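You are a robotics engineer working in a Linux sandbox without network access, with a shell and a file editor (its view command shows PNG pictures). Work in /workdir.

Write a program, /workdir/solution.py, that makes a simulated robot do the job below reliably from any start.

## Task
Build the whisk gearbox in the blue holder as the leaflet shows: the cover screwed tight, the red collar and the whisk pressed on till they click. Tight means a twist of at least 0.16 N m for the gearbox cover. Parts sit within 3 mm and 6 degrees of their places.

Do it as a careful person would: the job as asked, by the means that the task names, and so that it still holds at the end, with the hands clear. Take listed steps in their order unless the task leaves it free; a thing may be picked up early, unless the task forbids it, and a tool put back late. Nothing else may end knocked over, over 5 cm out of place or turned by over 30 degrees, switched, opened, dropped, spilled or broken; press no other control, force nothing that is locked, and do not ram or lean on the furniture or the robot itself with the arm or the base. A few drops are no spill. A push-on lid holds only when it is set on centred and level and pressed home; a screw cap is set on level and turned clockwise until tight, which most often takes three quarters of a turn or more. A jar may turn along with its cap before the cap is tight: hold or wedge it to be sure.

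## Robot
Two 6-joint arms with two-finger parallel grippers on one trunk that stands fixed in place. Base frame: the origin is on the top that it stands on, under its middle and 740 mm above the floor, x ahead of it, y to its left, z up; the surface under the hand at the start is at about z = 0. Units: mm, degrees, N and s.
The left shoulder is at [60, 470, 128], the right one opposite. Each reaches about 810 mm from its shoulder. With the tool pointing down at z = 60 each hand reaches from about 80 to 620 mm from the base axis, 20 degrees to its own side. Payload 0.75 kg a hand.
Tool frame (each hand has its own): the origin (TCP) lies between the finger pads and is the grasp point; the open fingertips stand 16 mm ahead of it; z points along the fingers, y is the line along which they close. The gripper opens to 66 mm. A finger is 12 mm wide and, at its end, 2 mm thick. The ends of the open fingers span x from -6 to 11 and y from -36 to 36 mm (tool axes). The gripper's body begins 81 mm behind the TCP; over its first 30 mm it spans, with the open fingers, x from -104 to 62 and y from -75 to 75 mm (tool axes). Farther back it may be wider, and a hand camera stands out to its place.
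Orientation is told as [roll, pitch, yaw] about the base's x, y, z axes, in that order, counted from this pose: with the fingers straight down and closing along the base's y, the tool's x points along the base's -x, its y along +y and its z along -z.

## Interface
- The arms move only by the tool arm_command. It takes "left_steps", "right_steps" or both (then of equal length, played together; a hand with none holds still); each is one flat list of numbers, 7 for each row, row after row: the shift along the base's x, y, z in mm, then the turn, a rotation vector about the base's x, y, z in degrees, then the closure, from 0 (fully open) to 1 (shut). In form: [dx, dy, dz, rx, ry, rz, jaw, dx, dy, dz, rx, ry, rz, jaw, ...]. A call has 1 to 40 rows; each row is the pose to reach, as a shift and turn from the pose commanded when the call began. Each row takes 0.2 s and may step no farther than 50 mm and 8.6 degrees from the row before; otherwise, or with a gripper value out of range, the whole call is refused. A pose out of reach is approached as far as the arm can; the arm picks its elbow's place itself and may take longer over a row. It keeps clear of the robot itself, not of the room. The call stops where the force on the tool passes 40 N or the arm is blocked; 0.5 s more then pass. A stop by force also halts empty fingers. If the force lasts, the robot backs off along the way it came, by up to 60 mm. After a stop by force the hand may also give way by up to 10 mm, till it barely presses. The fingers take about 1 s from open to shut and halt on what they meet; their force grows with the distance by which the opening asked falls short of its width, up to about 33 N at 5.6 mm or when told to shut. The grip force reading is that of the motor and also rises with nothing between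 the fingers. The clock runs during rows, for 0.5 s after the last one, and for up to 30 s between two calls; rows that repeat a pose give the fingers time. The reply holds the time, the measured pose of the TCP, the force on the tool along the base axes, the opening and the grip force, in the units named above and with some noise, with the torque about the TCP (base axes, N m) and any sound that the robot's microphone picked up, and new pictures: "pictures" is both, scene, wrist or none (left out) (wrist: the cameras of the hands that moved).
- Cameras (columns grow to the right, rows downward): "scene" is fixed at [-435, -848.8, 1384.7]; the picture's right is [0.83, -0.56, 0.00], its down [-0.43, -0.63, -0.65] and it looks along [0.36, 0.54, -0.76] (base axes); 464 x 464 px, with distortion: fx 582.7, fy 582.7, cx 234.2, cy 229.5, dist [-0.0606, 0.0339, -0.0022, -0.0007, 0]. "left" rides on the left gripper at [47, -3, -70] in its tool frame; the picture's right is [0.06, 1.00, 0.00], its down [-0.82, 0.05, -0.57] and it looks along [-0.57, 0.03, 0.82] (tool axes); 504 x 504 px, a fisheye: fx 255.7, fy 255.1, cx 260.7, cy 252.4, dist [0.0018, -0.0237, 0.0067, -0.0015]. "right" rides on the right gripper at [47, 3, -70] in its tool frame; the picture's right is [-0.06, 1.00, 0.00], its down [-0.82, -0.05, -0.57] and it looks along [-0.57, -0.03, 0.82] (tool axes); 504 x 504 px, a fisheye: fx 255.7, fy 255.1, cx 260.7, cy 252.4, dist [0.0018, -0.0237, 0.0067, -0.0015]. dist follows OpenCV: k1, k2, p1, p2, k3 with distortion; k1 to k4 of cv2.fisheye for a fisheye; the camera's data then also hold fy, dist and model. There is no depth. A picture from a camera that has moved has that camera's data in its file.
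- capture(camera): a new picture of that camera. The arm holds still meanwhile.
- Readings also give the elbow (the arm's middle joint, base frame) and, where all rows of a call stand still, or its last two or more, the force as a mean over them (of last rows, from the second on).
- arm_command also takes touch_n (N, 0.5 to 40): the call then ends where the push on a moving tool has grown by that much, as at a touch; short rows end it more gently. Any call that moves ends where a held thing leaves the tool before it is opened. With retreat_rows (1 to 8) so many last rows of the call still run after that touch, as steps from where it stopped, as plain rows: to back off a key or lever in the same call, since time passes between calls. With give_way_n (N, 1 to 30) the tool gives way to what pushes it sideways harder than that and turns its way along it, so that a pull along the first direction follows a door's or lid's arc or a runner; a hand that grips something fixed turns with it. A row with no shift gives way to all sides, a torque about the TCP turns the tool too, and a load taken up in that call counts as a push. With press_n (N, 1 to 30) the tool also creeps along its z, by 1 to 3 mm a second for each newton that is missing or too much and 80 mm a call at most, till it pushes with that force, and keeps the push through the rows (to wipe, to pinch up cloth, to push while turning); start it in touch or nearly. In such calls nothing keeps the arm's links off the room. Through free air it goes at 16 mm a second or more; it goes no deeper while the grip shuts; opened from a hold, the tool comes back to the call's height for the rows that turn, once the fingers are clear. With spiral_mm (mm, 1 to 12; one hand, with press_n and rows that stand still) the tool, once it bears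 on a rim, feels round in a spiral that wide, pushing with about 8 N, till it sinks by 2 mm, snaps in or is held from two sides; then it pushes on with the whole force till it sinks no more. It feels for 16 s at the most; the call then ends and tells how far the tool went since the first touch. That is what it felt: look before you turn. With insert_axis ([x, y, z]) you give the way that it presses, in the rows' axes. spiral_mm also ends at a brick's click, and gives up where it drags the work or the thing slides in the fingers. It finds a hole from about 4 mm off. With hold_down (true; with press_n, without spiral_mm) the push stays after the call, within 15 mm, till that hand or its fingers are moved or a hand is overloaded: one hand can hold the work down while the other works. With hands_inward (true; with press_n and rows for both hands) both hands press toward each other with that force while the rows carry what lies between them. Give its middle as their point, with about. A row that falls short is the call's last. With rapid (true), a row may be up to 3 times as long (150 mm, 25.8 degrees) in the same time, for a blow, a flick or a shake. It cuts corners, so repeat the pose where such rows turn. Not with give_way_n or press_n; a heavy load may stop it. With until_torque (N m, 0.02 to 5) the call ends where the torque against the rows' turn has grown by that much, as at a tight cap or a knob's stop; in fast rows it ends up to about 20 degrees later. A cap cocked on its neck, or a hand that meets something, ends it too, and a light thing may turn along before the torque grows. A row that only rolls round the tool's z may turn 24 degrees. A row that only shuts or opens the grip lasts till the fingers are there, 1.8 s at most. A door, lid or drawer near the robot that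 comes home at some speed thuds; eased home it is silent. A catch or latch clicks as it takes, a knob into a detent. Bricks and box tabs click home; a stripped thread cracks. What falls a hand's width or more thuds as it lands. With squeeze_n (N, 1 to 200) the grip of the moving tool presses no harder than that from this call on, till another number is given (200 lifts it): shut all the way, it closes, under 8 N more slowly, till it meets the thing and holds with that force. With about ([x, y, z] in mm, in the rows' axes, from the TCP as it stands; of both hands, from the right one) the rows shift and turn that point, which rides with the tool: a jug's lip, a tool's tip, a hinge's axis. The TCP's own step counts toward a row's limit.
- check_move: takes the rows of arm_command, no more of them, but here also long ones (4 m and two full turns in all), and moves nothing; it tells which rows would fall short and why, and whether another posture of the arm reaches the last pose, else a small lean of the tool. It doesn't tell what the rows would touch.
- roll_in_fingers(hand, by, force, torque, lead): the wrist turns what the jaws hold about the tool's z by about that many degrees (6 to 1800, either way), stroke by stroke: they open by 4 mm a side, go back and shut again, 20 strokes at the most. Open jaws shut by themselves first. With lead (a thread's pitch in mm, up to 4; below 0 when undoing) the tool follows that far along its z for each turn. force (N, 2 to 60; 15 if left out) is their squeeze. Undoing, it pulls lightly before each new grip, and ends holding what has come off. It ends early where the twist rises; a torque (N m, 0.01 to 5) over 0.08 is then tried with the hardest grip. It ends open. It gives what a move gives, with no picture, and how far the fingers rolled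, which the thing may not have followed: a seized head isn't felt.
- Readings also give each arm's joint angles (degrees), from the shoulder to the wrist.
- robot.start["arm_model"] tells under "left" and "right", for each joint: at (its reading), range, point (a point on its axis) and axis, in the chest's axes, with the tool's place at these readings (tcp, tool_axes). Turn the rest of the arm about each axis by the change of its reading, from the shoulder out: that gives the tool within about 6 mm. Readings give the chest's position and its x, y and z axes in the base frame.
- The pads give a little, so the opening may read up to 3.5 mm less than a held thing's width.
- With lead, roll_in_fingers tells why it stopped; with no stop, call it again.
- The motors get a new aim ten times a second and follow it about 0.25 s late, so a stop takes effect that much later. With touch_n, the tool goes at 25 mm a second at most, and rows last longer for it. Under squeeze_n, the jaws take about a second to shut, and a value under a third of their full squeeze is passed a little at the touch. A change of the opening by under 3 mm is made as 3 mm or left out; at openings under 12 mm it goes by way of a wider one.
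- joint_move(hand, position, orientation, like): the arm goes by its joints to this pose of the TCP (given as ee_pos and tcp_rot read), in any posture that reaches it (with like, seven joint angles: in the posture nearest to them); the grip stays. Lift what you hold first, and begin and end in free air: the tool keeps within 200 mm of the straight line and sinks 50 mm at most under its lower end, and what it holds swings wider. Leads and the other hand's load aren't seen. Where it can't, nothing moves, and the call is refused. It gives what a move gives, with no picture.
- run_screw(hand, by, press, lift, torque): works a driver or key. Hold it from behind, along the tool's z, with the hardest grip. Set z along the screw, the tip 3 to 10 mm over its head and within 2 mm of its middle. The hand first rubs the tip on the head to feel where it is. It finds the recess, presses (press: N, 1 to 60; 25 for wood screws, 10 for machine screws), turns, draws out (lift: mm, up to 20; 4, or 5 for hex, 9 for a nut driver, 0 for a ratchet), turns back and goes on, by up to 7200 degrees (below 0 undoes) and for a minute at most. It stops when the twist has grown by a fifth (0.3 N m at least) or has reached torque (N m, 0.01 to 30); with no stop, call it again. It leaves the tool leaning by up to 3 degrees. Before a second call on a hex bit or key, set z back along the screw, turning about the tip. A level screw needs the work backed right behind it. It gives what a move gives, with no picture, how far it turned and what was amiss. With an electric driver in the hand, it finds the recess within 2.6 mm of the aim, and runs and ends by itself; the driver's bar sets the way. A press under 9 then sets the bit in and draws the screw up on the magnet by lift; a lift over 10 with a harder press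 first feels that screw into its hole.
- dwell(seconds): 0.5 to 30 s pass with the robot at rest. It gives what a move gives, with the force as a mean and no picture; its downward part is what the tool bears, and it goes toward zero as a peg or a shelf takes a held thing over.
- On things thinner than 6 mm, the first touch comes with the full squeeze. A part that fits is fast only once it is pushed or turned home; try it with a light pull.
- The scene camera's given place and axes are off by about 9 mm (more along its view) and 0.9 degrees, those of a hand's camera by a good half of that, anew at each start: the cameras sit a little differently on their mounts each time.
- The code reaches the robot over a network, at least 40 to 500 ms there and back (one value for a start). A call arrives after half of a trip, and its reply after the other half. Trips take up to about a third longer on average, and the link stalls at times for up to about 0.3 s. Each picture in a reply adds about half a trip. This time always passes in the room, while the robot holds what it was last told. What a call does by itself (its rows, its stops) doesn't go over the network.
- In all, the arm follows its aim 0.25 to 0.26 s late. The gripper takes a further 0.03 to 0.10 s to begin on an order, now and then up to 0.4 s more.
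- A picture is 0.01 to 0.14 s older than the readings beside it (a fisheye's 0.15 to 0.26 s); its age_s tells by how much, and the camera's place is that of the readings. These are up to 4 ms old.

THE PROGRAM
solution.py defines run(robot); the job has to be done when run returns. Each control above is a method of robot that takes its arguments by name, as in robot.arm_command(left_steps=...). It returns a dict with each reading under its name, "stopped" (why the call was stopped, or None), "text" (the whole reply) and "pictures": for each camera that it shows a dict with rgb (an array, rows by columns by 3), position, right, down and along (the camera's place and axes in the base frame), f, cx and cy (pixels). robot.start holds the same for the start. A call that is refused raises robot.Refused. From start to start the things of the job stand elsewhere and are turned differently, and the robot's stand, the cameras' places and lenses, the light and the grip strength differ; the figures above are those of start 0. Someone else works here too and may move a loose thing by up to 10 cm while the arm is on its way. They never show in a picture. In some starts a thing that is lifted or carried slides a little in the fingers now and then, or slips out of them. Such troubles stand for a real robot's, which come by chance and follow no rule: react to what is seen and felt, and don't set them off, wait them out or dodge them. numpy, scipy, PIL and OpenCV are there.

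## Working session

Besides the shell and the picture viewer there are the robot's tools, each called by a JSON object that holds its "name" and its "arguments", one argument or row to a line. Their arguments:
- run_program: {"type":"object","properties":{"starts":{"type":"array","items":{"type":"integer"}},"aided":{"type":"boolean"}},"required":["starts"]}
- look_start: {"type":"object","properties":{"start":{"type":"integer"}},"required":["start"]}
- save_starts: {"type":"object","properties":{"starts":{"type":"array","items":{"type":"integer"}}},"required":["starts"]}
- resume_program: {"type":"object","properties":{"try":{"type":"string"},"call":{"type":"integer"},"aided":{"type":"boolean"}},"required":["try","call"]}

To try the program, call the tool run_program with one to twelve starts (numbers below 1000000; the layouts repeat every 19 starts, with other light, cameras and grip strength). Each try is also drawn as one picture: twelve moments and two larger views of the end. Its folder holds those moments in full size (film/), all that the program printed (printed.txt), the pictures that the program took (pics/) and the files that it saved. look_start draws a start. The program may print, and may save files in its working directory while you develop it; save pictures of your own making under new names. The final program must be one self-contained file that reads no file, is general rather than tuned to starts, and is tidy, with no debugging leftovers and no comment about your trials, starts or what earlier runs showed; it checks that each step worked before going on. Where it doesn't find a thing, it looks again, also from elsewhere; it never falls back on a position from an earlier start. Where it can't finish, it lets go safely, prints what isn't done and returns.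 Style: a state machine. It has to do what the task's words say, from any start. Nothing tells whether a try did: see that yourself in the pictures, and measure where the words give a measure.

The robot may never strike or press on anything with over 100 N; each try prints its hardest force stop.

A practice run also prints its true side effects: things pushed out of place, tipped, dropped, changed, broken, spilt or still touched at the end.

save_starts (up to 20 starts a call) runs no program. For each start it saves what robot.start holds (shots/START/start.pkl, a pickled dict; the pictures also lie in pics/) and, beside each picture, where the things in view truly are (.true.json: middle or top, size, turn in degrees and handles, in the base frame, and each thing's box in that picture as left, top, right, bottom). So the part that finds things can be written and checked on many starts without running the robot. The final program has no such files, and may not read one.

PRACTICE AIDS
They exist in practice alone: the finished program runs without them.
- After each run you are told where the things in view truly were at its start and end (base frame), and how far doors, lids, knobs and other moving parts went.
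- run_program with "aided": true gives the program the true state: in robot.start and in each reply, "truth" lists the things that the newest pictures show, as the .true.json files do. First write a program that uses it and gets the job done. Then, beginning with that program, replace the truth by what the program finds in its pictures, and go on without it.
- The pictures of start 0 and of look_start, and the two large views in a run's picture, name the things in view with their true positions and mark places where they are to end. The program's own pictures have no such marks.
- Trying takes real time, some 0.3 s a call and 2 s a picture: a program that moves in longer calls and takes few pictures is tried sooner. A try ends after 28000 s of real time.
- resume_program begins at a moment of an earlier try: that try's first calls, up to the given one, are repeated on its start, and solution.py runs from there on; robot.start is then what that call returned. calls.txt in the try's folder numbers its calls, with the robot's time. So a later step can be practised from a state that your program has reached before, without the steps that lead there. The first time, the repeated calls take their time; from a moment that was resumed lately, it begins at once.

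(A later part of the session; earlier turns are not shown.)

```bash
cd /workdir; cat src/60_bench.py src/40_arm.py src/45_map.py
```

```text
# ---------------------------------------------------------------- the bench

# How well a part must show to be sure of it, to be worth a closer look, and to be confirmed from close by.
SURE, LIKELY, CONFIRMED = 0.45, 0.3, 0.25
BENCH_REACH = (545, 520)


class Thing:
    """A loose part and where it is."""

    def __init__(self, part, pose):
        self.part, self.pose = part, pose

    @property
    def shape(self):
        return self.part.shape if is_upright(self.pose) else self.part.fallen or self.part.shape


class Built:
    """A part in the holder; local is its place in the holder's frame, and done tells that it needs no more work."""

    def __init__(self, part, holder, local):
        self.part, self.shape, self.holder, self.local, self.done = part, part.shape, holder, local, False

    @property
    def pose(self):
        return self.holder.pose @ self.local


class Bench:
    """What is known of the things on the bench."""

    def __init__(self):
        self.belief = Belief()
        self.holder = Holder(self.belief)
        self.block = Box(self.belief, (22, 70), 18, 18, RED + BRIGHT, [('bare', 44, 92), (None, 30, 80), ('pale', 17, 63)])
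        self.boxes = [self.block] + [
            Box(self.belief, (110, 116), 17, 4, colour, [('bare', 140, 146), (None, 120, 126), (kind, 104, 110)])
            for kind, colour in (('blue', BLUE), ('pale', RED + BRIGHT))]
        self.fixtures = [self.holder] + self.boxes
        self.robot = [Obstacle(Pose([-10, 0, 0]), top, radius=radius) for radius, top in ((55, 65), (45, 120), (28, 600))]
        self.robot += [Obstacle(Pose([x, side * 470, 0]), top, radius=radius) for side in (1, -1)
                       for x, radius, top in ((60, 105, 30), (60, 85, 190), (-80, 85, 60))]
        self.leaflet = []
        self.loose, self.built, self.refuted = [], [], []
        self.surveyed = self.clicked = False

    def learn(self, view, afresh, load):
        """Calibrates the view's arm by the fixtures that show in it; afresh, they are sought all over it."""
        fixtures, sighted = self.fixtures, {}
        self.holder.built = [(length(thing.local.p[:2]) + radius, thing.local.p[2] + top)
                             for thing in self.built for radius, top in thing.shape.drums]
        if afresh:
            above = Map([view], 18, 3.0)
            for fixture in fixtures:
                pose, score = above.match(fixture.looks, np.arange(-44, 45, 4))
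                if score > 0.84:
                    sighted[fixture] = pose
        hints = {fixture: view.project(pose(fixture.rim.points)) for fixture, pose in sighted.items()}
        for box in self.boxes:
            self.belief.loosen(box.slot, [0.2, 0.2, 0.05])
        near = [fixture for fixture, pose in sighted.items() if length(pose.p - fixture.pose.p) < 70]
        view.eye.learn(view, [fixture for fixture in fixtures if fixture.known], {key: hints[key] for key in near}, load)
        for fixture, pose in sighted.items():
            if fixture not in view.matched and (fixture in self.boxes or not fixture.known):
                before, known, matched = self.belief.saved(), fixture.known, view.matched
                fixture.put(pose)
                view.eye.learn(view, [fixture], {fixture: hints[fixture]}, load)
                if view.matched.get(fixture, (0, 0))[1] < 25:
                    self.belief.restore(before)
                    fixture.known = known
                view.matched.update(matched)

    def heights(self, points):
        """The height of what lies under these points, loose things left out."""
        heights = np.zeros(np.shape(points)[:-1])
        for fixture in self.boxes + [self.holder]:
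            if fixture is self.holder:
                heights[(np.abs(fixture.pose.inverse()(points)[..., :2]) < fixture.PLATE).all(-1)] = fixture.PLATE_TOP
            heights[fixture.covers(points)] = fixture.top
            heights[fixture.covers(points, -6)] = fixture.floor
        return heights

    def obstacles(self, *but):
        """Everything known to stand on the bench, but for these things and fixtures."""
        obstacles = self.robot + self.leaflet
        for fixture in self.fixtures:
            obstacles += fixture.obstacles() if fixture.known and fixture not in but else []
        for thing in self.loose + self.built:
            obstacles += thing.shape.obstacles(thing.pose) if thing not in but else []
            if thing.part is DECK and thing in self.built:
                obstacles += [Obstacle(Pose(pin), BLACK_PLANET.meet, radius=2) for pin in thing.pose(Holder.PINS)]
        return Obstacles(obstacles)

    def free_spots(self, thing):
        """Poses on the bench or in a tray in which a thing that was taken up can be set down, each with its cost."""
        obstacles, spots = self.obstacles(), []
        half = 0 if is_upright(thing.pose) and thing.part is not WHISK else thing.shape.height / 2
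        shape = thing.shape
        for place in np.array([[x, y, 0] for x in range(110, 440, 35) for y in range(-280, 281, 35)], float):
            for direction in range(0, 360, 30):
                line = place + np.outer(np.linspace(-half, half, 15), towards(direction))
                room = obstacles.clearances(line).min() - shape.radius
                if room > 8 and np.ptp(self.heights(line)) == 0:
                    spots.append((length(place - thing.pose.p) / 100 + (40 / room) ** 2, place, direction))
        spots.sort(key=lambda spot: spot[0])
        return [(cost, shape.resting(place, direction, self.heights)) for cost, place, direction in spots[:150]]

    # -------------------------------------------------------- finding

    def find_leaflet(self, views):
        """The leaflet is what leans back behind a long straight foot."""
        above = Map(views, 0, 3.0)
        above.seen *= above.points[..., 0] > self.holder.pose.p[0] + 60
        pose, score = above.match([('bare', 8, 205, -14), ('taken', 25, 205, 28)], np.arange(-30, 31, 2), 0.3)
        self.leaflet = [Obstacle(pose + 100 * pose.R[:, 0], 270, (105, 225), lean=0.6)] if score > 0.6 else []

    def sightings(self, part, views):
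        """Poses in which a part of this kind shows in the views, each with how well it shows."""
        shape, found = part.shape, []
        poses = shape.candidates(views, self.heights, self.obstacles(self.block) if part is WHISK else self.obstacles())
        if part is WHISK:
            poses += [Pose(self.block.pose([0, y, 7])) for y in (-42.5, 42.5) if self.block.known]
            poses += [thing.pose.at_height(WHISK.seat) for thing in self.built if thing.part is COLLAR]
        for pose in poses:
            hull = shape.hull(pose)
            showing = [view for view in views if view.is_clear(view.project(hull)).mean() > 0.7]
            blur = {view: length(pose.p - view.pose.p) ** 2 / view.pose.p[2] for view in showing}
            showing = [view for view in sorted(showing, key=blur.get)[:3] if blur[view] < min(1400, 1.7 * min(blur.values()))]
            if not showing:
                continue
            if is_upright(pose):
                fits = [shape.refit(view, pose, self.heights, 5) for view in showing]
            else:
                fits = [shape.climb(showing[:2], pose, self.heights, 4)] * len(showing)
            score = np.mean(sorted(shape.presence(view, fit) for view, fit in zip(showing, fits))[-2:])
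            refutals = sum(old.part is part and length(old.pose.p - fits[0].p) < 8 for old in self.refuted)
            on_bench = (np.abs(fits[0].p[:2]) < BENCH_REACH).all() and Obstacles(self.robot).clearances(shape.hull(fits[0])).min() > -10
            if on_bench and refutals <= (score > SURE):
                like_screw = part is WHITE_PLANET and length(self.holder.pose(Holder.SCREWS) - fits[0].p).min() < 7
                found.append((score * (0.4 if like_screw else 1), Thing(part, fits[0])))
        return found

    def find(self, wanted, views, least):
        """Seeks those of the wanted parts in the views whose places are not known; tells if the first one's now is."""
        missing = list(wanted)
        for thing in self.loose:
            missing.remove(thing.part)
        for kinds in ([part for part in PARTS if part is not WHISK], [WHISK]):
            found = [pair for part in kinds if part in missing for pair in self.sightings(part, views)]
            for score, thing in sorted(found, key=lambda pair: -pair[0]):
                apart = thing.part is WHISK or all(
                    length((thing.pose.p - other.pose.p)[:2]) > thing.shape.radius + other.shape.radius - 4
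                    for other in self.loose if other.part is not WHISK)
                if score > least and thing.part in missing and apart:
                    missing.remove(thing.part)
                    self.loose.append(thing)
        return any(thing.part is wanted[0] for thing in self.loose)

    def survey(self, wanted, views):
        """Seeks the leaflet and all wanted parts anew, with the views placed as is now believed."""
        for view in views:
            view.eye.place(view)
        self.loose = []
        self.find_leaflet(views)
        self.find(wanted, views, LIKELY)

    def forget_absent(self, view):
        """Forgets the loose things that would show well in the view but do not."""
        for thing in list(self.loose):
            shape = thing.shape
            if view.is_clear(view.project(shape.hull(thing.pose))).all() and length(thing.pose.p - view.pose.p) < 330:
                pose = thing.pose if thing.part is WHISK else shape.refit(view, thing.pose, self.heights, 5)
                if shape.presence(view, pose) < 0.12:
                    self.loose.remove(thing)

    def confirm(self, thing, view, span):
        """Measures where a loose thing is and whether it has fallen over, and tells whether it shows there."""
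        shape, fallen = thing.shape, thing.part.fallen
        pose = shape.refit(view, thing.pose, self.heights, span)
        if thing.part is DECK:
            pose = by_pins(view, pose, 60)
        presence = max(shape.presence(view, pose), LIKELY * shape.boldest(view, pose))
        if fallen and shape is not fallen:
            (sized, fit), head = shape.sized(view, pose), pose(shape.height * Z)
            guesses = [fallen.lying(view, head, self.heights)] if fit < 0.7 else []
            guesses += [fallen.upturned(view, head, self.heights)] if sized.p[2] < self.heights(head) - 3 else []
            other = max(guesses, key=functools.partial(fallen.presence, view), default=None)
            if other and fallen.presence(view, other) > (CONFIRMED if fit < 0.7 else 0.6):
                pose, presence = other, 1.0
        if presence > CONFIRMED:
            thing.pose = shape.gauged(view, pose) if is_upright(pose) else pose
        return presence > CONFIRMED

    def refute(self, thing):
        """Gives up a loose thing; what was seen there will be less readily taken for it again."""
        self.loose.remove(thing)
        self.refuted.append(thing)

    # -------------------------------------------------------- the build

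    def sight_built(self, thing, view):
        """Where a built part shows in the view, the share of its edges that fit there, and the view without later parts."""
        later = self.built[self.built.index(thing) + 1:]
        view = view.without(*(other.shape.hull(other.pose) for other in later))
        frame = Pose(thing.pose.p, turn(heading(thing.pose.p - view.pose.p) * Z))
        spans = (0.05 if thing.part is COLLAR and thing.done else 2.5, 2.5, 0.1)
        return *thing.part.seated.locate(view, thing.pose, spans, frame), view

    def shift_of(self, part, view):
        """How far a built part, which has some play, sits beside its place; None if it does not show well."""
        thing = next(thing for thing in self.built if thing.part is part)
        pose, fit, _ = self.sight_built(thing, view)
        return (pose.p - thing.pose.p) * (1 - Z) if fit > 0.4 else None

    def showing(self, thing, view):
        """How well a built part shows in its place, from 0 to 1."""
        pose, _, view = self.sight_built(thing, view)
        return max(thing.part.seated.presence(view, pose), thing.shape.colouring(view, pose))
# ---------------------------------------------------------------- arms

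FINGERTIP = np.array([4.1, 0.0, 15.6])
FULL_OPENING = 66.0


class Trouble(Exception):
    """A step did not work out; it may be tried again."""


class OutOfReach(Trouble):
    """No arm can get to a place."""


def finger_outline(opening, sides=(0, 1)):
    """Points on the fingers' inner (0) and outer (1) sides, in the tool frame."""
    z = np.r_[np.arange(16, -20, -4), np.arange(-24, -81, -8)]
    levels = [-81, -45, -15, 0, 16]
    rear, front, thickness = (np.interp(z, levels, sizes) for sizes in
                              ([-30, -23, -12.5, -7, -1], [30, 21, 15, 12, 9.3], [42, 33, 16, 9, 2.5]))
    return np.vstack([np.stack([x, finger * (opening / 2 + side * thickness), z], 1)
                      for finger in (1, -1) for x in (rear, (rear + front) / 2, front) for side in sides])


def hand_outline(opening):
    """Points on the fingers, the gripper's body, the camera and the wrist, in the tool frame."""
    body = np.stack(np.meshgrid(np.linspace(-104, 62, 9), np.linspace(-75, 75, 8), [-81, -125]), -1).reshape(-1, 3)
    camera = [[x, y, -60] for x in (42, 66) for y in (-20, 0, 20)]
    wrist = [Edges.circle(50, z, ANY, 10).points for z in (-160, -200, -240)]
    return np.vstack([finger_outline(min(opening, FULL_OPENING)), body, camera, *wrist])


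class Arm:
    """Moves one hand to true poses, allowing for the arm's errors and its joints' friction."""

    MOST_ROWS, MOST_INWARD_SWING, CRUISE = 40, 75.0, 85.0
    DEGREES_PER_NM = np.array([0.15, 0.15, 0.15, 0.3, 0.2, 0.5])

    def __init__(self, robot, side, bench):
        self.robot, self.side, self.bench = robot, side, bench
        self.chain = Chain(robot.start, side)
        self.sign = np.sign(self.chain.shoulder[1])
        self.home = Pose([240, 300 * self.sign, 200], tool_axes(-20 * self.sign))
        self.asked_opening = FULL_OPENING
        self.load = None
        self.read(robot.start)
        self.aims = self.idle_aims()
        self.eye = Eye(bench.belief, self.chain, self.picture, self.chain.forward(self.joints))
        self.eye.fit_fingers(self.picture, self.opening)

    def read(self, reply):
        self.reply, self.picture = reply, (reply.get('pictures') or {}).get(self.side)
        told = Pose(self.reading('ee_pos'), tool_axes(*self.reading('tcp_rot')[::-1]))
        rounded = self.reading('joint angles')[Chain.JOINTS]
        exact = self.chain.solve(told, rounded)
        self.joints = exact if exact is not None and np.abs(exact - rounded).max() < 0.5 else rounded
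        self.opening = float(self.reading('opening'))
        self.bench.clicked |= 'snap' in str(reply.get('heard'))

    def reading(self, name):
        return np.array(self.reply[f'{self.side}_{name}'], float)

    @property
    def true_joints(self):
        return self.joints + self.eye.bias(self.joints)

    @property
    def tool(self):
        return self.chain.forward(self.true_joints)

    def give(self, pose):
        """How far each joint's aim lies from it to bear the weight, and how far it must lead to overcome friction."""
        reach = length((pose.p - self.chain.shoulder)[:2])
        return (np.array([0, -0.0019 * reach, 0, 0, 0, 0]),
                np.array([0.12, max(0.25, 0.0026 * reach - 0.4), 0.37, 0.16, 0.22, 0.14]))

    def idle_aims(self):
        return self.joints + self.give(self.chain.forward(self.joints))[0]

    def line(self, goal, pace, start=None):
        """Poses along the straight way to the goal, at most pace mm apart."""
        start = start or self.tool
        gap = start.gap(goal)
        count = int(np.ceil(max(length(gap[:3]) / pace, length(gap[3:]) / 5, 1)))
        return [start.moved(gap * k / count) for k in range(1, count + 1)]

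    def bend(self, joints):
        """How far each joint's aim must lead for the fingertips to push down with one newton."""
        tool, points, axes = self.chain.links(joints)
        return self.DEGREES_PER_NM * dot(axes, np.cross(tool(FINGERTIP) - points, -Z)) / 1000

    def rows(self, poses, push=0.0):
        """The rows that take the tool through these poses, with the joints' aims and their readings in the last.

        push: the downward force that builds up on the way.
        """
        joints, true, origin, rows = self.joints, self.true_joints, self.chain.forward(self.aims), []
        lead = self.aims - joints - self.give(origin)[0]
        for pose, force in zip(poses, np.minimum(np.linspace(0, 1.4 * push, len(poses)), push)):
            true = self.chain.solve(pose, true)
            if true is None:
                raise Trouble('a place is out of reach')
            following = true - self.eye.bias(true - self.eye.bias(joints))
            sag, play = self.give(pose)
            sag = sag + force * self.bend(true)
            lead = np.clip(np.clip(lead, -play, play) + 12 * (following - joints), -play, play)
            joints = following
            row = np.r_[origin.gap(self.chain.forward(joints + sag + lead)), 1 - self.asked_opening / FULL_OPENING]
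            if rows and length(row[3:6] - rows[-1][3:6]) > 180:
                row[3:6] -= 360 * unit(row[3:6])
            rows.append(row)
        count = int(max(length(rows[0][:3]) / 45, length(rows[0][3:6]) / 8)) + 1
        easing = [np.r_[rows[0][:6] * k / count, rows[0][6]] for k in range(1, count)]
        return np.array(easing + rows), joints + sag + lead, joints

    def steps(self, rows):
        return {f'{self.side}_steps': [float(value) for value in np.ravel(rows)]}

    def follow(self, poses, look=False, rest=1, contact=False, push=0.0, **options):
        """Plays the poses, one a row; with contact, the hand may end pressed against something."""
        rows, aims, expected = self.rows(poses + poses[-1:] * (rest + look), push)
        if len(rows) > self.MOST_ROWS and len(poses) > 1:
            self.follow(poses[:len(poses) // 2], False, 0, contact, push, **options)
            if not self.reply['stopped']:
                self.follow(poses[len(poses) // 2:], look, rest, contact, push, **options)
            return
        self.read(self.robot.arm_command(**self.steps(rows), pictures='wrist' if look else 'none', **options))
        error, stopped = self.joints - expected, self.reply['stopped']
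        self.aims = aims if contact else aims + 0.4 * error / max(1.0, np.abs(error).max())
        if not stopped and ('out of reach' in self.reply['text'] or (np.abs(error).max() > 5 and not contact)):
            stopped = 'the arm falls short'
        if stopped:
            self.aims = self.idle_aims()
            harmless = 'torque' in stopped if 'until_torque' in options else 'left the tool' in stopped and self.load is None
            if not harmless:
                raise Trouble(stopped)
            if not contact:
                self.move(poses[-1], 5, look=look)

    def move(self, goal, pace=30.0, **options):
        self.follow(self.line(goal, pace), **options)

    def settle(self, goal, tolerance, pace=4.0):
        """Moves to the goal and corrects till it is within the tolerance along the tool's axes."""
        for count in range(6):
            self.move(goal, pace)
            miss = np.abs((goal.p - self.tool.p) @ goal.R)
            if (miss < np.multiply(tolerance, 1 + 0.08 * count ** 2)).all():
                return
            if count and miss.max() > 6:
                break
        raise Trouble('something is in the way of the hand')

    def stand(self, look=False, **options):
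        """A call whose rows stand still."""
        row = [0, 0, 0, 0, 0, 0, 1 - self.asked_opening / FULL_OPENING]
        self.read(self.robot.arm_command(**self.steps([row] * 3), pictures='wrist' if look else 'none', **options))

    def set_opening(self, opening, squeeze=200, look=False):
        """Works the fingers while the hand stands still."""
        self.asked_opening = min(opening, FULL_OPENING)
        self.stand(look, squeeze_n=squeeze)

    def look(self, afresh=False):
        """The hand camera's view from where the arm stands; afresh, the fixtures are sought all over it."""
        picture, self.picture = self.picture or self.robot.capture(camera=self.side)['pictures'][self.side], None
        view = self.eye.view(picture, self.joints, self.opening)
        self.bench.learn(view, afresh, self.load)
        return view

    def awkwardness(self, pose, rise=0.0, twist=0.0):
        """How ill the pose, and one as much higher as rise, suit the arm; twist is the wrist's roll wished for."""
        joints = self.chain.reach(pose + rise * Z)
        low = self.chain.reach(pose) if rise and joints is not None else joints
        if low is None:
            return np.inf
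        swing = joints[0] - self.eye.bias(joints)[0] - self.MOST_INWARD_SWING
        elbow, wrist = joints[2], min(joints[4], low[4])
        if swing > 0 or elbow < 18 or wrist < 15 or abs(joints[3] - low[3]) > 90:
            return np.inf
        strains = [(45 - elbow) / 10, (35 - wrist) / 8, (joints[4] - 104) / 6, swing + 2, abs(joints[5] - twist) / 70]
        return np.square(np.maximum(strains, 0)).sum()

    def route(self, goal, obstacles):
        """Poses that go up, across as low as is safe, and down to the goal."""
        start, best, least = self.tool, None, np.inf
        outline = hand_outline(max(self.opening, self.asked_opening))
        outline = outline if self.load is None else np.vstack([outline, self.load])
        for detour in ([], [self.home]):
            for height in np.arange(min(start.p[2], goal.p[2]), 300, 15):
                up, *others = (pose.at_height(max(height, pose.p[2])) for pose in (start, *detour, goal))
                joints = [self.chain.solve(up, self.true_joints)] + [self.chain.reach(pose) for pose in others]
                if any(angles is None for angles in joints) or height / 2 > least:
                    break
                joints[0] = np.clip(joints[0], *(self.chain.limits + self.eye.bias(joints[0])[:, None] + [4, -4]).T)
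                up = self.chain.forward(joints[0])
                across = [pose for ends in zip(joints, joints[1:]) for pose in self.chain.sweep(*ends, 30)]
                points = np.array([pose(outline) for pose in [up] + across])
                room = obstacles.clearances(points)
                low = max(0.0, self.CRUISE - points[..., 2].min(1).max()) * (length((goal.p - start.p)[:2]) > 60)
                cost = np.square(np.maximum(0, 25 - room)).sum() + height / 2 + 2 * low + 100 * len(detour)
                if room.min() > 2 and cost < least:
                    best, least = self.line(up, 15) + across + self.line(goal, 15, across[-1]), cost
        return best

    def can_follow(self, poses):
        """Whether the robot expects to get through these poses."""
        rows = self.rows(poses)[0]
        rows = rows[::-(len(rows) // self.MOST_ROWS + 1)][::-1]
        return 'fall short' not in self.robot.check_move(**self.steps(rows))['text']

    def travel(self, goal, obstacles, onward=(), **options):
        """Goes to the goal if there is a way there and on through the onward poses; tells whether it did."""
        poses = self.route(goal, obstacles)
        if poses is None or not self.can_follow(poses + list(onward)):
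            return False
        self.follow(poses, **options)
        return True
# ---------------------------------------------------------------- the bench from above

def ramp(values, low, high):
    return np.clip((values - low) / (high - low), 0, 1)


class Map:
    """Views laid onto a level plane; each cell comes from the view that shows it best."""

    def __init__(self, views, height, cell):
        self.cell, self.grain = cell, None
        self.points = np.stack(np.meshgrid(np.arange(-120, 600, cell), np.arange(-560, 560, cell), [height],
                                           indexing='ij'), -1)[:, :, 0]
        self.rgb, self.sharpness = np.zeros(self.points.shape, np.float32), np.zeros(self.points.shape[:2])
        for view in views:
            pixels = view.project(self.points)
            sharpness = view.is_clear(pixels) * (view.pose.p[2] - height) / length(self.points - view.pose.p) ** 2
            better = sharpness > np.maximum(self.sharpness, 1 / 1400)
            self.rgb[better], self.sharpness[better] = view.colours(pixels)[better], sharpness[better]
        self.seen = (self.sharpness > 0).astype(np.float32)
        shade, bare = tint(self.rgb), ramp(greenness(self.rgb), 0.15, 0.6)
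        blue = ramp(shade[..., 2] - shade[..., 0], 0.25, 0.45) * (1 - bare)
        self.kinds = {'bare': bare, 'taken': 1 - bare, 'blue': blue, 'dark': ramp(self.rgb.max(-1), 135, 105),
                      'pale': ramp(self.rgb.min(-1), 80, 120) * (1 - bare - blue)}

    def offsets(self, half):
        """The offsets of the cells in a square about its middle."""
        steps = np.arange(-(half // self.cell), half // self.cell + 1) * self.cell
        return np.stack(np.meshgrid(steps, steps, [0.0], indexing='ij'), -1)[:, :, 0]

    def mean(self, image, region, least=0.8):
        """The image's mean over the region about each cell; the unseen counts as 0 where less than least is seen."""
        kernel = (region / region.sum()).astype(np.float32)
        total, seen = (cv2.filter2D((layer * self.seen).astype(np.float32), -1, kernel, borderType=cv2.BORDER_CONSTANT)
                       for layer in (image, 1.0))
        return total / np.maximum(seen, least)

    def along(self, edges):
        """How much of these edges shows, either way round, about each cell."""
        if self.grain is None:
            self.grain = grain(self.rgb) * cv2.erode(self.seen, np.ones((5, 5)))[..., None]
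        cells = np.round(edges.points[:, :2] / self.cell).astype(int)
        half = np.abs(cells).max()
        kernel = np.zeros((2 * half + 1, 2 * half + 1, 3), np.float32)
        np.add.at(kernel, tuple((cells + half).T), grain_weights(edges.tangents[:, :2]) / len(edges))
        return sum(cv2.filter2D(self.grain[..., k], -1, kernel[..., k], borderType=cv2.BORDER_CONSTANT) for k in range(3))

    def peaks(self, score, count, apart):
        """The cells with the highest scores, each at least so far from a higher one."""
        score, cells = score.copy(), []
        for _ in range(count):
            cells.append(np.unravel_index(score.argmax(), score.shape))
            cv2.circle(score, tuple(map(int, cells[-1][::-1])), int(apart / self.cell), -1, -1)
        return [self.points[cell] for cell in cells]

    def match(self, looks, yaws, least=0.8):
        """Where something that looks like this stands, and how well it agrees."""
        offsets, scores = self.offsets(1.2 * max(length(box[1:3]) for box in looks)), []
        for yaw in yaws:
            local, painted = offsets @ turn(yaw * Z), np.full(offsets.shape[:2], -1)
            for index, (_, half_x, half_y, *shift) in enumerate(looks):
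                painted[(np.abs(local[..., 0] - sum(shift)) < half_x) & (np.abs(local[..., 1]) < half_y)] = index
            shares = [self.mean(self.kinds[box[0]], painted == index, least) for index, box in enumerate(looks) if box[0]]
            scores.append(np.prod(np.maximum(shares, 0), 0) ** (1 / len(shares)))
        turned, row, column = np.unravel_index(np.argmax(scores), np.shape(scores))
        return Pose(self.points[row, column], turn(yaws[turned] * Z)).at_height(0), scores[turned][row, column]
```

```bash
cd /workdir; cat dev/trace.py dev/replay.py dev/show.py dev/sm.py; for s in 100 101 102 103 106 110 111; do python dev/sm.py 037 | grep "start$s" | cut -c1-1500; done
```

```text
import time, types
def _key(o): return '%.2f_%.1f_%.1f' % (o['clock'], o['left_ee_pos'][0], o['right_ee_pos'][0])
class _P(pickle.Pickler):
    def persistent_id(s, o):
        if isinstance(o, Logged): return ('robot',)
        if isinstance(o, Part): return ('part', PARTS.index(o))
        if isinstance(o, type) and globals().get(o.__name__) is o: return ('class', o.__name__)
        if isinstance(o, types.MethodType) and isinstance(o.__self__, Build): return ('method', o.__name__)
class _U(pickle.Unpickler):
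    def persistent_load(s, k):
        return s.robot if k[0] == 'robot' else PARTS[k[1]] if k[0] == 'part' else globals()[k[1]] if k[0] == 'class' else k[1]
def load_state(path, robot):
    u = _U(open(path, 'rb')); u.robot = robot; return u.load()
def said(a): return ' | '.join(l for l in a.reply['text'].split('\n') if not l.startswith(('stops so', 'left_', 'right_', 'chest', 'right joints allow', 'left joints', 'right joints', 'clock', 'truth')))[:300]
def truth_of(robot, name, near):
    c = [t for t in robot.truth if t['name'] == name]
    if not c: return None
    return min(c, key=lambda t: length(np.array(t['centre'][:2]) - near[:2]))
SEEN = []
def tell(b, robot, name):
    a = b.arm; s = f'{robot.n:4d} t{robot.last["clock"]:6.1f} {name:10s}'; seen = ' '.join(SEEN); SEEN.clear()
    if name in ('next_step', 'complete'): return
    if b.thing is None or name in ('search', 'survey', 'finish'):
        return note(s, [(t.part.name[:7], t.pose.p.round().astype(int).tolist()) for t in b.bench.loose] if name in ('search', 'survey') else '')
    part = b.bench.built[-1].part if name in ('screw', 'press', 'reach_top', 'reach_cover') else b.part
    s += f' {part.name[:12]:12s} {a.side[0]} op{a.opening:5.1f} F{a.reading("force")}'
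    if name in ('approach', 'close_in', 'grasp', 'put_down', 'carry', 'reach_top', 'reach_cover'): s += f' lean{np.degrees(np.arccos(-a.tool.R[2, 2])):.0f}'
    if name in ('approach', 'close_in', 'put_down'): s += f' at{b.thing.pose.p}' + ('' if is_upright(b.thing.pose) else f' lying{heading(b.thing.pose.R[:, 2]):.0f}')
    if name == 'grasp': s += f' held{b.held.p}' + ('' if b.direct else ' INDIRECT')
    if name in ('carry', 'aim', 'land', 'push_in', 'lift_again'):
        s += f' miss{b.miss()} held{b.held.p} tilt{np.degrees(np.arccos(min(1, (a.tool @ b.held).R[2, 2]))):.1f}'
    if name == 'screw': s += f' turned{b.turned}'
    t = truth_of(robot, part.name, a.tool.p) if robot.truth else None
    if t: s += f' TRUE{[int(c) for c in t["centre"]]} z{int(t["foot_top_z"][0])} tilt{t["tilt"]} yaw{int(t["yaw"])}'
    note(s, seen, said(a) if name in ('land', 'press', 'screw', 'push_in') else '')
def _spy_on(cls, name, show):
    plain = getattr(cls, name)
    def spied(self, *a, **k):
        o = plain(self, *a, **k); SEEN.append(show(o, self, *a)); return o
    setattr(cls, name, spied)
_spy_on(Bench, 'confirm', lambda o, s, t, v, *a: f'presence{t.shape.presence(v, t.pose):.2f}{"" if o else " NO"}')
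_spy_on(Bench, 'sight_built', lambda o, s, t, v: f'{t.part.name[:4]}{s.holder.pose.R.T @ (o[0].p - t.pose.p)}fit{o[1]:.2f}')
_spy_on(Whisk, 'crown', lambda o, *a: f'crown{o}')
_spy_on(Bench, 'showing', lambda o, *a: f'showing{o:.2f}')
def run(robot):
    T0 = time.time()
    robot = Logged(robot); os.makedirs('/tmp/states', exist_ok=True)
    if robot.start['clock'] > 0:
        off = lambda f: np.abs((np.array(os.path.basename(f)[:-4].split('_'), float) - np.array(_key(robot.start).split('_'), float)) * [10, 1, 1]).sum()
        path = min(glob.glob('/tmp/states/*.pkl'), key=off); assert off(path) < 1.5, 'no state saved here'
        name, b = load_state(path, robot); state = getattr(b, name)
    else:
        b = Build(robot); state = b.survey
    b = globals().get('on_start', lambda b: b)(b)
    while state:
        if b.troubles > MOST_TROUBLES: state = b.finish
        name = state.__name__
        for path in (f'/tmp/states/{_key(robot.last)}.pkl', f'state_{robot.n}.pkl'):
            if robot.n and not os.path.exists(path):
                with open(path, 'wb') as f: _P(f).dump((name, b))
        t0 = time.process_time()
        try:
            state = state(); tell(b, robot, name)
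        except (Trouble, robot.Refused) as trouble:
            note(robot.n, 'TROUBLE in', name, trouble, *SEEN); SEEN.clear()
            try: state = b.recover(trouble)
            except Exception: note(traceback.format_exc()); return
        except Exception: note(traceback.format_exc()); return
        if time.process_time() - t0 > 8: note('     cpu', round(time.process_time() - t0))
        if (robot.n > 800 or time.time() - T0 > 4200) and state and state.__name__ != 'finish': note('WATCHDOG'); state = b.finish
        if globals().get('stop_at', lambda b, s: False)(b, state): return note('stopped as planned', robot.n)
_follow = Arm.follow
def _traced_follow(self, poses, *a, **k):
    _follow(self, poses, *a, **k); self.last_error = poses[-1].gap(self.tool)
    with open('moves.txt', 'a') as f: print(self.robot.n, self.side[0], len(poses), 'goal', poses[-1].p, 'err', self.last_error, 'F', self.reading('force'), 'op', self.opening, 'q', self.joints, {k: v for k, v in k.items() if k in ('push', 'contact')} or '', said(self)[:80], file=f)
Arm.follow = _traced_follow
from load import *
import load, io, contextlib
G=load.__dict__
class Done(BaseException): pass
class Fake:
    class Refused(Exception): pass
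    def __init__(s,L,i=0,stop=None): s.L=L; s.start=L[0][2]; s.n=i; s.stop=stop or len(L)-1; s.truth={}; s.last=L[i][2]
    def __getattr__(s,name):
        if name.startswith('__'): raise AttributeError(name)
        def call(**k):
            s.n+=1
            if s.n>s.stop: raise Done()
            n,_,o=s.L[s.n]
            if n!=name: print('diverged at',s.n,n,name); raise Done()
            if 'refused' in o: raise s.Refused(o['refused'])
            if o.get('truth'): s.truth=o['truth']
            if 'left_ee_pos' in o: s.last=o
            return o
        return call
os.makedirs('/tmp/rp',exist_ok=True); _c=os.getcwd(); os.chdir('/tmp/rp')
for _f in ('hook','trace'): exec(compile(open(f'/workdir/dev/{_f}.py').read(),_f,'exec'),G)
os.chdir(_c); G['note']=print; np.set_printoptions(precision=1)
VIEWS={}
_look=Arm.look
def _spy(self,*a,**k):
    v=_look(self,*a,**k); VIEWS[self.robot.n]=v; return v
Arm.look=_spy
def restore(run,n,stop=None):
    "the Build at call n of the run, on a fake robot; and its next state"
    R=Fake(readlog(run),n,stop); name,b=G['load_state'](f'/workdir/runs/{run}/state_{n}.pkl',R); b.__dict__={**dict(shift=np.zeros(3),standing=False,first_hold=b.held),**b.__dict__}; b.bench.fixtures=[b.bench.holder]+b.bench.boxes; return b,getattr(b,name)
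def play(run,n,stop=None,states=99,quiet=False):
    b,state=restore(run,n,stop)
    try:
        for _ in range(states):
            name=state.__name__; state=state()
            if not quiet: G['tell'](b,b.robot,name)
            if not state: break
    except Done: pass
    except Trouble as t: print('trouble',t)
    return b
def zoom(v,p,half=60,sc=4,pts=(),flip=True):
    im=draw(v,pts,sc=sc,r=14); c=np.clip(v.project(np.asarray(p,float)).astype(int),half,504-half)
    im=im[(c[1]-half)*sc:(c[1]+half)*sc,(c[0]-half)*sc:(c[0]+half)*sc]; return np.ascontiguousarray(im[::-1,::-1] if flip else im)
"show.py RUN n1 n2 ... : the wrist pictures of these calls side by side (upside down), with truth of a named thing"
import sys; sys.path.insert(0,'/workdir/dev')
from load import *
from PIL import Image
L=readlog(sys.argv[1]); ims=[]
for n in map(int,sys.argv[2:]):
    for h,p in (L[n][2].get('pictures') or {}).items():
        im=np.ascontiguousarray(p['rgb'][20:440,60:460]); cv2.putText(im,f'{n} {h}',(5,15),0,.5,(255,255,0)); ims.append(im)
while len(ims)>4 and len(ims)%4: ims.append(ims[0]*0)
Image.fromarray(np.vstack([np.hstack(ims[i:i+4]) for i in range(0,len(ims),4)])).save('/workdir/v/a.png')
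"compact story of each try of a run: per part the states, as letters"
import sys,glob,re
for d in sorted(glob.glob(f'/workdir/runs/{sys.argv[1]}*'),key=lambda d:int(d.split('start')[1].split('_')[0])):
    out=[];cur=None;cpu=0
    for l in open(d+'/out.txt'):
        w=l.split()
        if not w: continue
        if w[0]=='cpu': cpu+=int(w[1]); continue
        if 'TROUBLE' in l: out.append(f'[{w[0]} {w[3]}: {" ".join(w[4:])[:34]}]'); continue
        if 'Error' in l: out.append('!!'+l.strip()[:80]); continue
        m=re.match(r'\s*(\d+) t\s*([\d.]+) (\w+)\s*(\S+ \S+)?',l)
        if not m: continue
        n,t,s,p=m.groups()
        if s=='approach' and p!=cur: cur=p; out.append(f' {p.split()[0][:2]}{p.split()[1][:2]}@{n}:')
        if s=='release': cur=None
        out.append({'approach':'','close_in':'','push_in':'i','grasp':'g','carry':'','aim':'','land':'L','lift_again':'^','release':'.','search':'S','put_down':'P','back_off':'b','screw':'s','reach_cover':'R','reach_top':'T','press':'p','survey':'','finish':'F'}.get(s,s))
    print(d.split('/')[-1],''.join(out)[:int(sys.argv[2]) if len(sys.argv)>2 else 700],'cpu',cpu)
037_start100  brpi@24:gL^L^L[44 release: the brass pinion is not in its pla]bSinspect wiwh@61:gP[70 approach: no hand can take the brass pinion]b brpi@71:[127 search: the brass pinion is not clearly to]b[132 approach: the brass pinion is not where it w]bSinspect[143 approach: no hand can take the brass pinion]bSinspect[154 approach: no hand can take the brass pinion]b[213 search: the brass pinion is not clearly to]bS[241 inspect: what looked like the brass pinion ]F cpu 209
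037_start101  brpi@24:gL. whpl@38:gL. whpl@56:gL. whpl@76:g^L. yebe@105:gL. pide@119:gL. blpl@138:gL. blpl@153:gL. blpl@169:gL. spge@184:gL. brbu@202:gL. spbe@217:gL^^L. geco@242:gL.R[264 screw: the fingers miss the cover]bRs[278 screw: the fingers miss the cover]bR[285 screw: the fingers miss the cover]bR[292 screw: the fingers miss the cover]bR[299 screw: the fingers miss the cover]bR[306 screw: the fingers miss the cover]bR[313 screw: the fingers miss the cover]bR[320 screw: the fingers miss the cover]bR[327 screw: the fingers miss the cover]bR[334 screw: the fingers miss the cover]bR[344 screw: the fingers miss the cover]bR[353 screw: the fingers miss the cover]bR[362 screw: the fingers miss the cove cpu 51
037_start102  brpi@24:[32 grasp: the fingers shut to 0 mm on the br]bSinspect[44 approach: the brass pinion is not where it w]bSinspect[55 approach: the brass pinion is not where it w]bSinspect[70 grasp: the fingers shut to 8 mm on the br]bSinspect[80 approach: the brass pinion is not where it w]bSinspect[88 approach: the brass pinion is not where it w]bSinspect[93 approach: no hand can take the brass pinion]bSinspect[100 approach: the brass pinion is not where it w]bS[108 inspect: what looked like the brass pinion ]bS[115 inspect: what looked like the brass pinion ]bSinspect[120 approach: no hand can take the brass pinion]b[168 search: the brass pinion is not clearly to]F cpu 103
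037_start103  brpi@22:gL. whpl@35:gL. whpl@53:gL. whpl@66:gL. yebe@83:gL. pide@97:gL. blpl@111:gL. blpl@132:gL. blpl@145:gL^L^^L^L[182 lift_again: the black planet gear does not go ]bPgL. spge@210:gL. brbu@226:gL. spbe@240:gL^L^[254 aim: the spindle bearing has tilted in ]bPgL. geco@280:gL.Rsssssss noco@338:gL.Tp[362 approach: no hand can take the wire whisk]b wiwh@363:S[369 approach: the wire whisk is not where it was]bS[375 approach: no hand can take the wire whisk]bS[382 approach: the wire whisk is not where it was]bS[385 approach: no hand can take the wire whisk]bS[388 approach: no hand can take the wire whisk]bS[393 approach: no hand can take the wire whisk]bS[398 approach: no hand can take the wire cpu 235
037_start106  wiwh@24:gP brpi@37:gL. whpl@51:[54 grasp: the fingers shut to 0 mm on the wh]b[61 grasp: the fingers shut to 0 mm on the wh]b[65 approach: the white planet gear is not where]bS[73 grasp: the fingers shut to 0 mm on the wh]b[81 grasp: the fingers shut to 0 mm on the wh]b[88 grasp: the fingers shut to 0 mm on the wh]bS[97 grasp: the fingers shut to 0 mm on the wh]b[104 grasp: the fingers shut to 0 mm on the wh]b[111 grasp: the fingers shut to 0 mm on the wh]bS[120 grasp: the fingers shut to 0 mm on the wh]b[127 grasp: the fingers shut to 0 mm on the wh]bgL. whpl@143:S[150 grasp: the fingers shut to 0 mm on the wh]b[157 grasp: the fingers shut to 0 mm on the wh]bS[166 grasp: the fingers shut t cpu 67
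037_start110  brpi@22:[25 grasp: the fingers shut to 0 mm on the br]bSinspect[33 approach: no hand can take the brass pinion]bSinspect[38 approach: no hand can take the brass pinion]bSinspect[51 approach: the brass pinion is not where it w]bSinspect[58 approach: no hand can take the brass pinion]bSinspect[71 approach: the brass pinion is not where it w]bSinspect[82 approach: the brass pinion is not where it w]bSinspect[93 approach: the brass pinion is not where it w]bSinspect[107 grasp: the fingers shut to 0 mm on the br]bSinspect[122 grasp: the fingers shut to 0 mm on the br]bSinspect[137 grasp: the fingers shut to 0 mm on the br]bSinspect[149 approach: the brass pinion is not where it w]bSinspect[156 a cpu 51
037_start111  brpi@22:gL. whpl@37:gL^L. whpl@55:gL. wiwh@72:gP whpl@84:[91 grasp: the fingers shut to 0 mm on the wh]bS[97 approach: the white planet gear is not where]bS[105 grasp: the fingers shut to 0 mm on the wh]bS[114 grasp: the fingers shut to 0 mm on the wh]bS[122 approach: the white planet gear is not where]bSgL^L^L. yebe@154:gL. pide@168:gL. blpl@184:gL. blpl@202:gL. blpl@216:gL^L. spge@242:gL. spge@255:S brbu@287:gL. spbe@300:gL. geco@318:gL.Rsssssss noco@374:gL.Tp wiwh@397:gLi.TpF cpu 95
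```

```bash
cd /workdir; echo 100; head -32 runs/037_start100/out.txt | cut -c1-250; echo; echo 101; grep -n "" runs/037_start101/out.txt | sed -n '/spindle bear/,$p' | head -34 | cut -c1-250
```

```text
100
  20 t  67.8 survey     [('nose co', [254, 204, 4]), ('brass p', [459, 103, 0]), ('yellow ', [191, -180, 4]), ('white p', [137, 165, 4]), ('white p', [116, 226, 4]), ('white p', [95, 288, 4]), ('black p', [195, 185, 4]), ('gearbox', [250, -304, 4]), 
     cpu 51
  24 t 100.5 approach   brass pinion l op 29.9 F[-7.5  4.   2.4] lean37 at[460.8 102.2  -0.6] presence0.81 
  25 t 102.7 close_in   brass pinion l op 29.9 F[-4.8  4.5  2.3] lean37 at[461.1 101.9  -0.7] presence0.78 
  27 t 106.1 grasp      brass pinion l op 10.1 F[-5.5  3.   3.2] lean38 held[-4.1 -0.1 26.7]  
  29 t 112.8 carry      brass pinion l op 10.1 F[ 1.  -1.7  3.3] lean38 miss[ 1.  -0.7 17.2] held[-4.1 -0.1 26.7] tilt0.5  
  33 t 119.2 aim        brass pinion l op 10.1 F[ 4.1 -5.1  1.9] miss[0.2 0.3 5.2] held[-4.4 -0.1 27.5] tilt0.2  
  34 t 121.3 land       brass pinion l op 10.1 F[ 5.4 -5.2 15.5] miss[-0.2  0.2 -1.3] held[-4.4 -0.1 27.5] tilt0.7  
  35 t 123.4 lift_again brass pinion l op 10.1 F[ 0.9 -2.  -4.2] miss[-0.3  1.2  9. ] held[-4.4 -0.1 27.5] tilt0.6  
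  37 t 126.9 aim        brass pinion l op 10.1 F[ 0.8 -2.6 -4.4] miss[0.  0.3 4.8] held[-4.7 -0.1 28.5] tilt0.4  
  38 t 128.9 land       brass pinion l op 10.1 F[ 7.5 -9.4 10. ] miss[-0.7 -0.5 -2.5] held[-4.7 -0.1 28.5] tilt0.5  
  39 t 131.2 lift_again brass pinion l op 10.1 F[ 1.5 -3.1 -5.1] miss[ 0.7  0.  12.8] held[-4.7 -0.1 28.5] tilt0.2  
  40 t 133.1 aim        brass pinion l op 10.1 F[  9.7 -14.6  -1. ] miss[-0.3  0.4  3.9] held[-5.4 -0.  30.3] tilt0.3  
  41 t 135.4 land       brass pinion l op 10.1 F[ 1.8 -3.   4.9] miss[-0.5 -0.2 -4.3] held[-5.4 -0.  30.3] tilt0.2  
44 TROUBLE in release the brass pinion is not in its place bras[-4.  2.  0.]fit0.19 showing0.10
  45 t 142.2 back_off   brass pinion l op 16.2 F[-8.2 10.4 -1.6]  
  45 t 142.2 approach   brass pinion l op 16.2 F[-8.2 10.4 -1.6] lean38 at[461.1 101.9  -0.7]  
  55 t 173.0 search     [('nose co', [254, 204, 4]), ('yellow ', [191, -180, 4]), ('white p', [137, 165, 4]), ('white p', [116, 226, 4]), ('white p', [95, 288, 4]), ('black p', [195, 185, 4]), ('gearbox', [250, -304, 4]), ('black p', [175, 246, 4]), 
     cpu 14
  57 t 179.6 inspect    brass pinion l op 65.8 F[ 0.1 -0.9  4. ] presence0.65 
  61 t 195.2 approach   wire whisk   r op 31.0 F[-5.1 -8.5  0.7] lean24 at[395.6 -91.8  28.3] lying133 presence0.55 
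  62 t 198.0 close_in   wire whisk   r op 31.0 F[0.5 1.4 3.6] lean24 at[395.5 -91.2  26.9] lying133 presence0.52 
  64 t 201.6 grasp      wire whisk   r op 12.5 F[-1.2 -2.5  3. ] lean23 held[30.   0.4 19.2] INDIRECT  
  70 t 216.0 put_down   wire whisk   r op 27.3 F[ 0.5  0.7 -4.3] lean11 at[ 425.  -239.2    4.5] lying90  
70 TROUBLE in approach no hand can take the brass pinion
  71 t 220.4 back_off   brass pinion r op 27.3 F[ 1.6  1.  -4.1]  
  71 t 220.4 approach   brass pinion r op 27.3 F[ 1.6  1.  -4.1] lean11 at[259.3   8.2  26.2] lying-163  
127 TROUBLE in search the brass pinion is not clearly to be seen anywhere
     cpu 49
 128 t 382.7 back_off   brass pinion r op 66.1 F[ 1.1  2.3 -0.8]  
132 TROUBLE in approach the brass pinion is not where it was seen presence0.01 NO
 133 t 402.9 back_off   brass pinion l op 29.6 F[-5.1  4.6  1.4]  

101
82: 217 t 507.5 approach   spindle bear l op 40.8 F[ 1.1 -0.8  3.7] lean12 at[279.7 247.4   3.9] presence0.81 
83: 218 t 509.8 close_in   spindle bear l op 40.8 F[ 1.  -1.5  3.7] lean12 at[279.9 247.6   3.8] presence0.77 
84: 221 t 514.6 grasp      spindle bear l op 22.4 F[-2.8  3.1  1.4] lean12 held[ 4.4  0.  19.7]  
85: 223 t 520.6 carry      spindle bear l op 22.4 F[-1.3  1.4  2.5] lean12 miss[-0.6 -2.4 13.9] held[ 4.4  0.  19.7] tilt0.6  
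86: 225 t 524.0 aim        spindle bear l op 22.4 F[  5.8 -14.5   0.2] miss[0.5 0.4 4.7] held[ 4.5  0.  19.6] tilt0.1 spin[ 2.  -0.4  0.1]fit0.55 spin[ 2.1 -0.1  0.1]fit0.62 
87: 226 t 526.7 land       spindle bear l op 22.4 F[ 1.9 -3.2 17.6] miss[ 0.8 -1.5 -0.9] held[ 4.5  0.  19.6] tilt1.0  
88: 227 t 528.8 lift_again spindle bear l op 22.4 F[-0.1 -0.9 -5.7] miss[-0.4  3.4  7.6] held[ 4.5  0.  19.6] tilt0.8  
89: 230 t 533.2 aim        spindle bear l op 22.4 F[ 2.2 -3.3 -3.6] miss[-0.3  1.1 11.1] held[ 4.5  0.  19.6] tilt0.1 spin[ 2.1 -1.4  0.1]fit0.58 spin[ 2.2 -1.2  0.1]fit0.62 
90: 231 t 534.5 lift_again spindle bear l op 22.4 F[-3.   8.6 -0.7] miss[-0.5  0.7 13.5] held[ 4.5  0.  19.6] tilt0.1  
91: 233 t 537.9 aim        spindle bear l op 22.4 F[ 0.6 -1.7  4.1] miss[-0.6 -0.4  2.7] held[ 4.5  0.  19.5] tilt0.2 spin[ 2.  -1.3  0.1]fit0.63 spin[ 2.1 -1.3  0.1]fit0.66 
92: 235 t 542.6 land       spindle bear l op 22.4 F[ 0.3 -2.8 11.5] miss[  0.5  -1.1 -19.2] held[ 4.5  0.  19.5] tilt0.1  
93: 238 t 547.9 release    spindle bear l op 32.2 F[-0.1 -1.9 -5.1] spin[ 2.  -2.3 -0. ]fit0.80 showing0.66 
94: 242 t 556.7 approach   gearbox cove r op 66.0 F[ 0.1 -0.4  4.3] lean0 at[ 296.7 -332.2    4. ] presence0.72 
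95: 243 t 559.9 close_in   gearbox cove r op 66.0 F[-0.7 -0.8  3.6] lean0 at[ 296.6 -332.1    4.1] presence0.65 
96: 246 t 564.3 grasp      gearbox cove r op 56.0 F[0.3 1.1 2.1] lean0 held[ 3.6 -0.1 47.6]  
97: 248 t 571.2 carry      gearbox cove r op 56.0 F[0.2 0.5 3.7] lean0 miss[ 0.3 -0.  17.2] held[ 3.6 -0.1 47.6] tilt0.4  
98: 254 t 579.3 aim        gearbox cove r op 56.0 F[ 3.  11.4 -1.3] miss[ 0.3 -0.9  2.7] held[ 3.6  0.  47.4] tilt0.1  
99: 256 t 584.5 land       gearbox cove r op 56.0 F[-0.1 -0.8  7.8] miss[ -0.1  -0.4 -20.9] held[ 3.6  0.  47.4] tilt0.0  
100: 259 t 590.9 release    gearbox cove r op 66.0 F[ 0.2  2.2 -4.3] gear[-1.2  0.3 -0. ]fit0.26 showing0.73 
101: 262 t 601.9 reach_cover gearbox cove r op 66.0 F[0.9 0.7 3.1] lean1  
102:264 TROUBLE in screw the fingers miss the cover
103: 268 t 611.7 back_off   gearbox cove r op 62.6 F[ 1.6  2.8 -4.9]  
104: 271 t 618.8 reach_cover gearbox cove r op 65.6 F[1.  0.1 3.2] lean0  
105: 276 t 642.0 screw      gearbox cove r op 66.0 F[ 2.8 10.1 -1.5] turned185  
106:278 TROUBLE in screw the fingers miss the cover
107: 280 t 649.6 back_off   gearbox cove r op  0.0 F[ 0.2  1.9 -5.3]  
108: 283 t 657.3 reach_cover gearbox cove r op 66.0 F[0.3 0.6 3.7] lean0  
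109:285 TROUBLE in screw the fingers miss the cover
110: 287 t 665.1 back_off   gearbox cove r op  0.0 F[ 0.4  1.9 -5. ]  
111: 290 t 672.7 reach_cover gearbox cove r op 66.0 F[-0.2  0.5  3.7] lean0  
112:292 TROUBLE in screw the fingers miss the cover
113: 294 t 680.9 back_off   gearbox cove r op  0.0 F[ 0.6  1.  -5.5]  
114: 297 t 690.8 reach_cover gearbox cove r op 65.6 F[-0.6  3.   2.9] lean13  
115:299 TROUBLE in screw the fingers miss the cover
```

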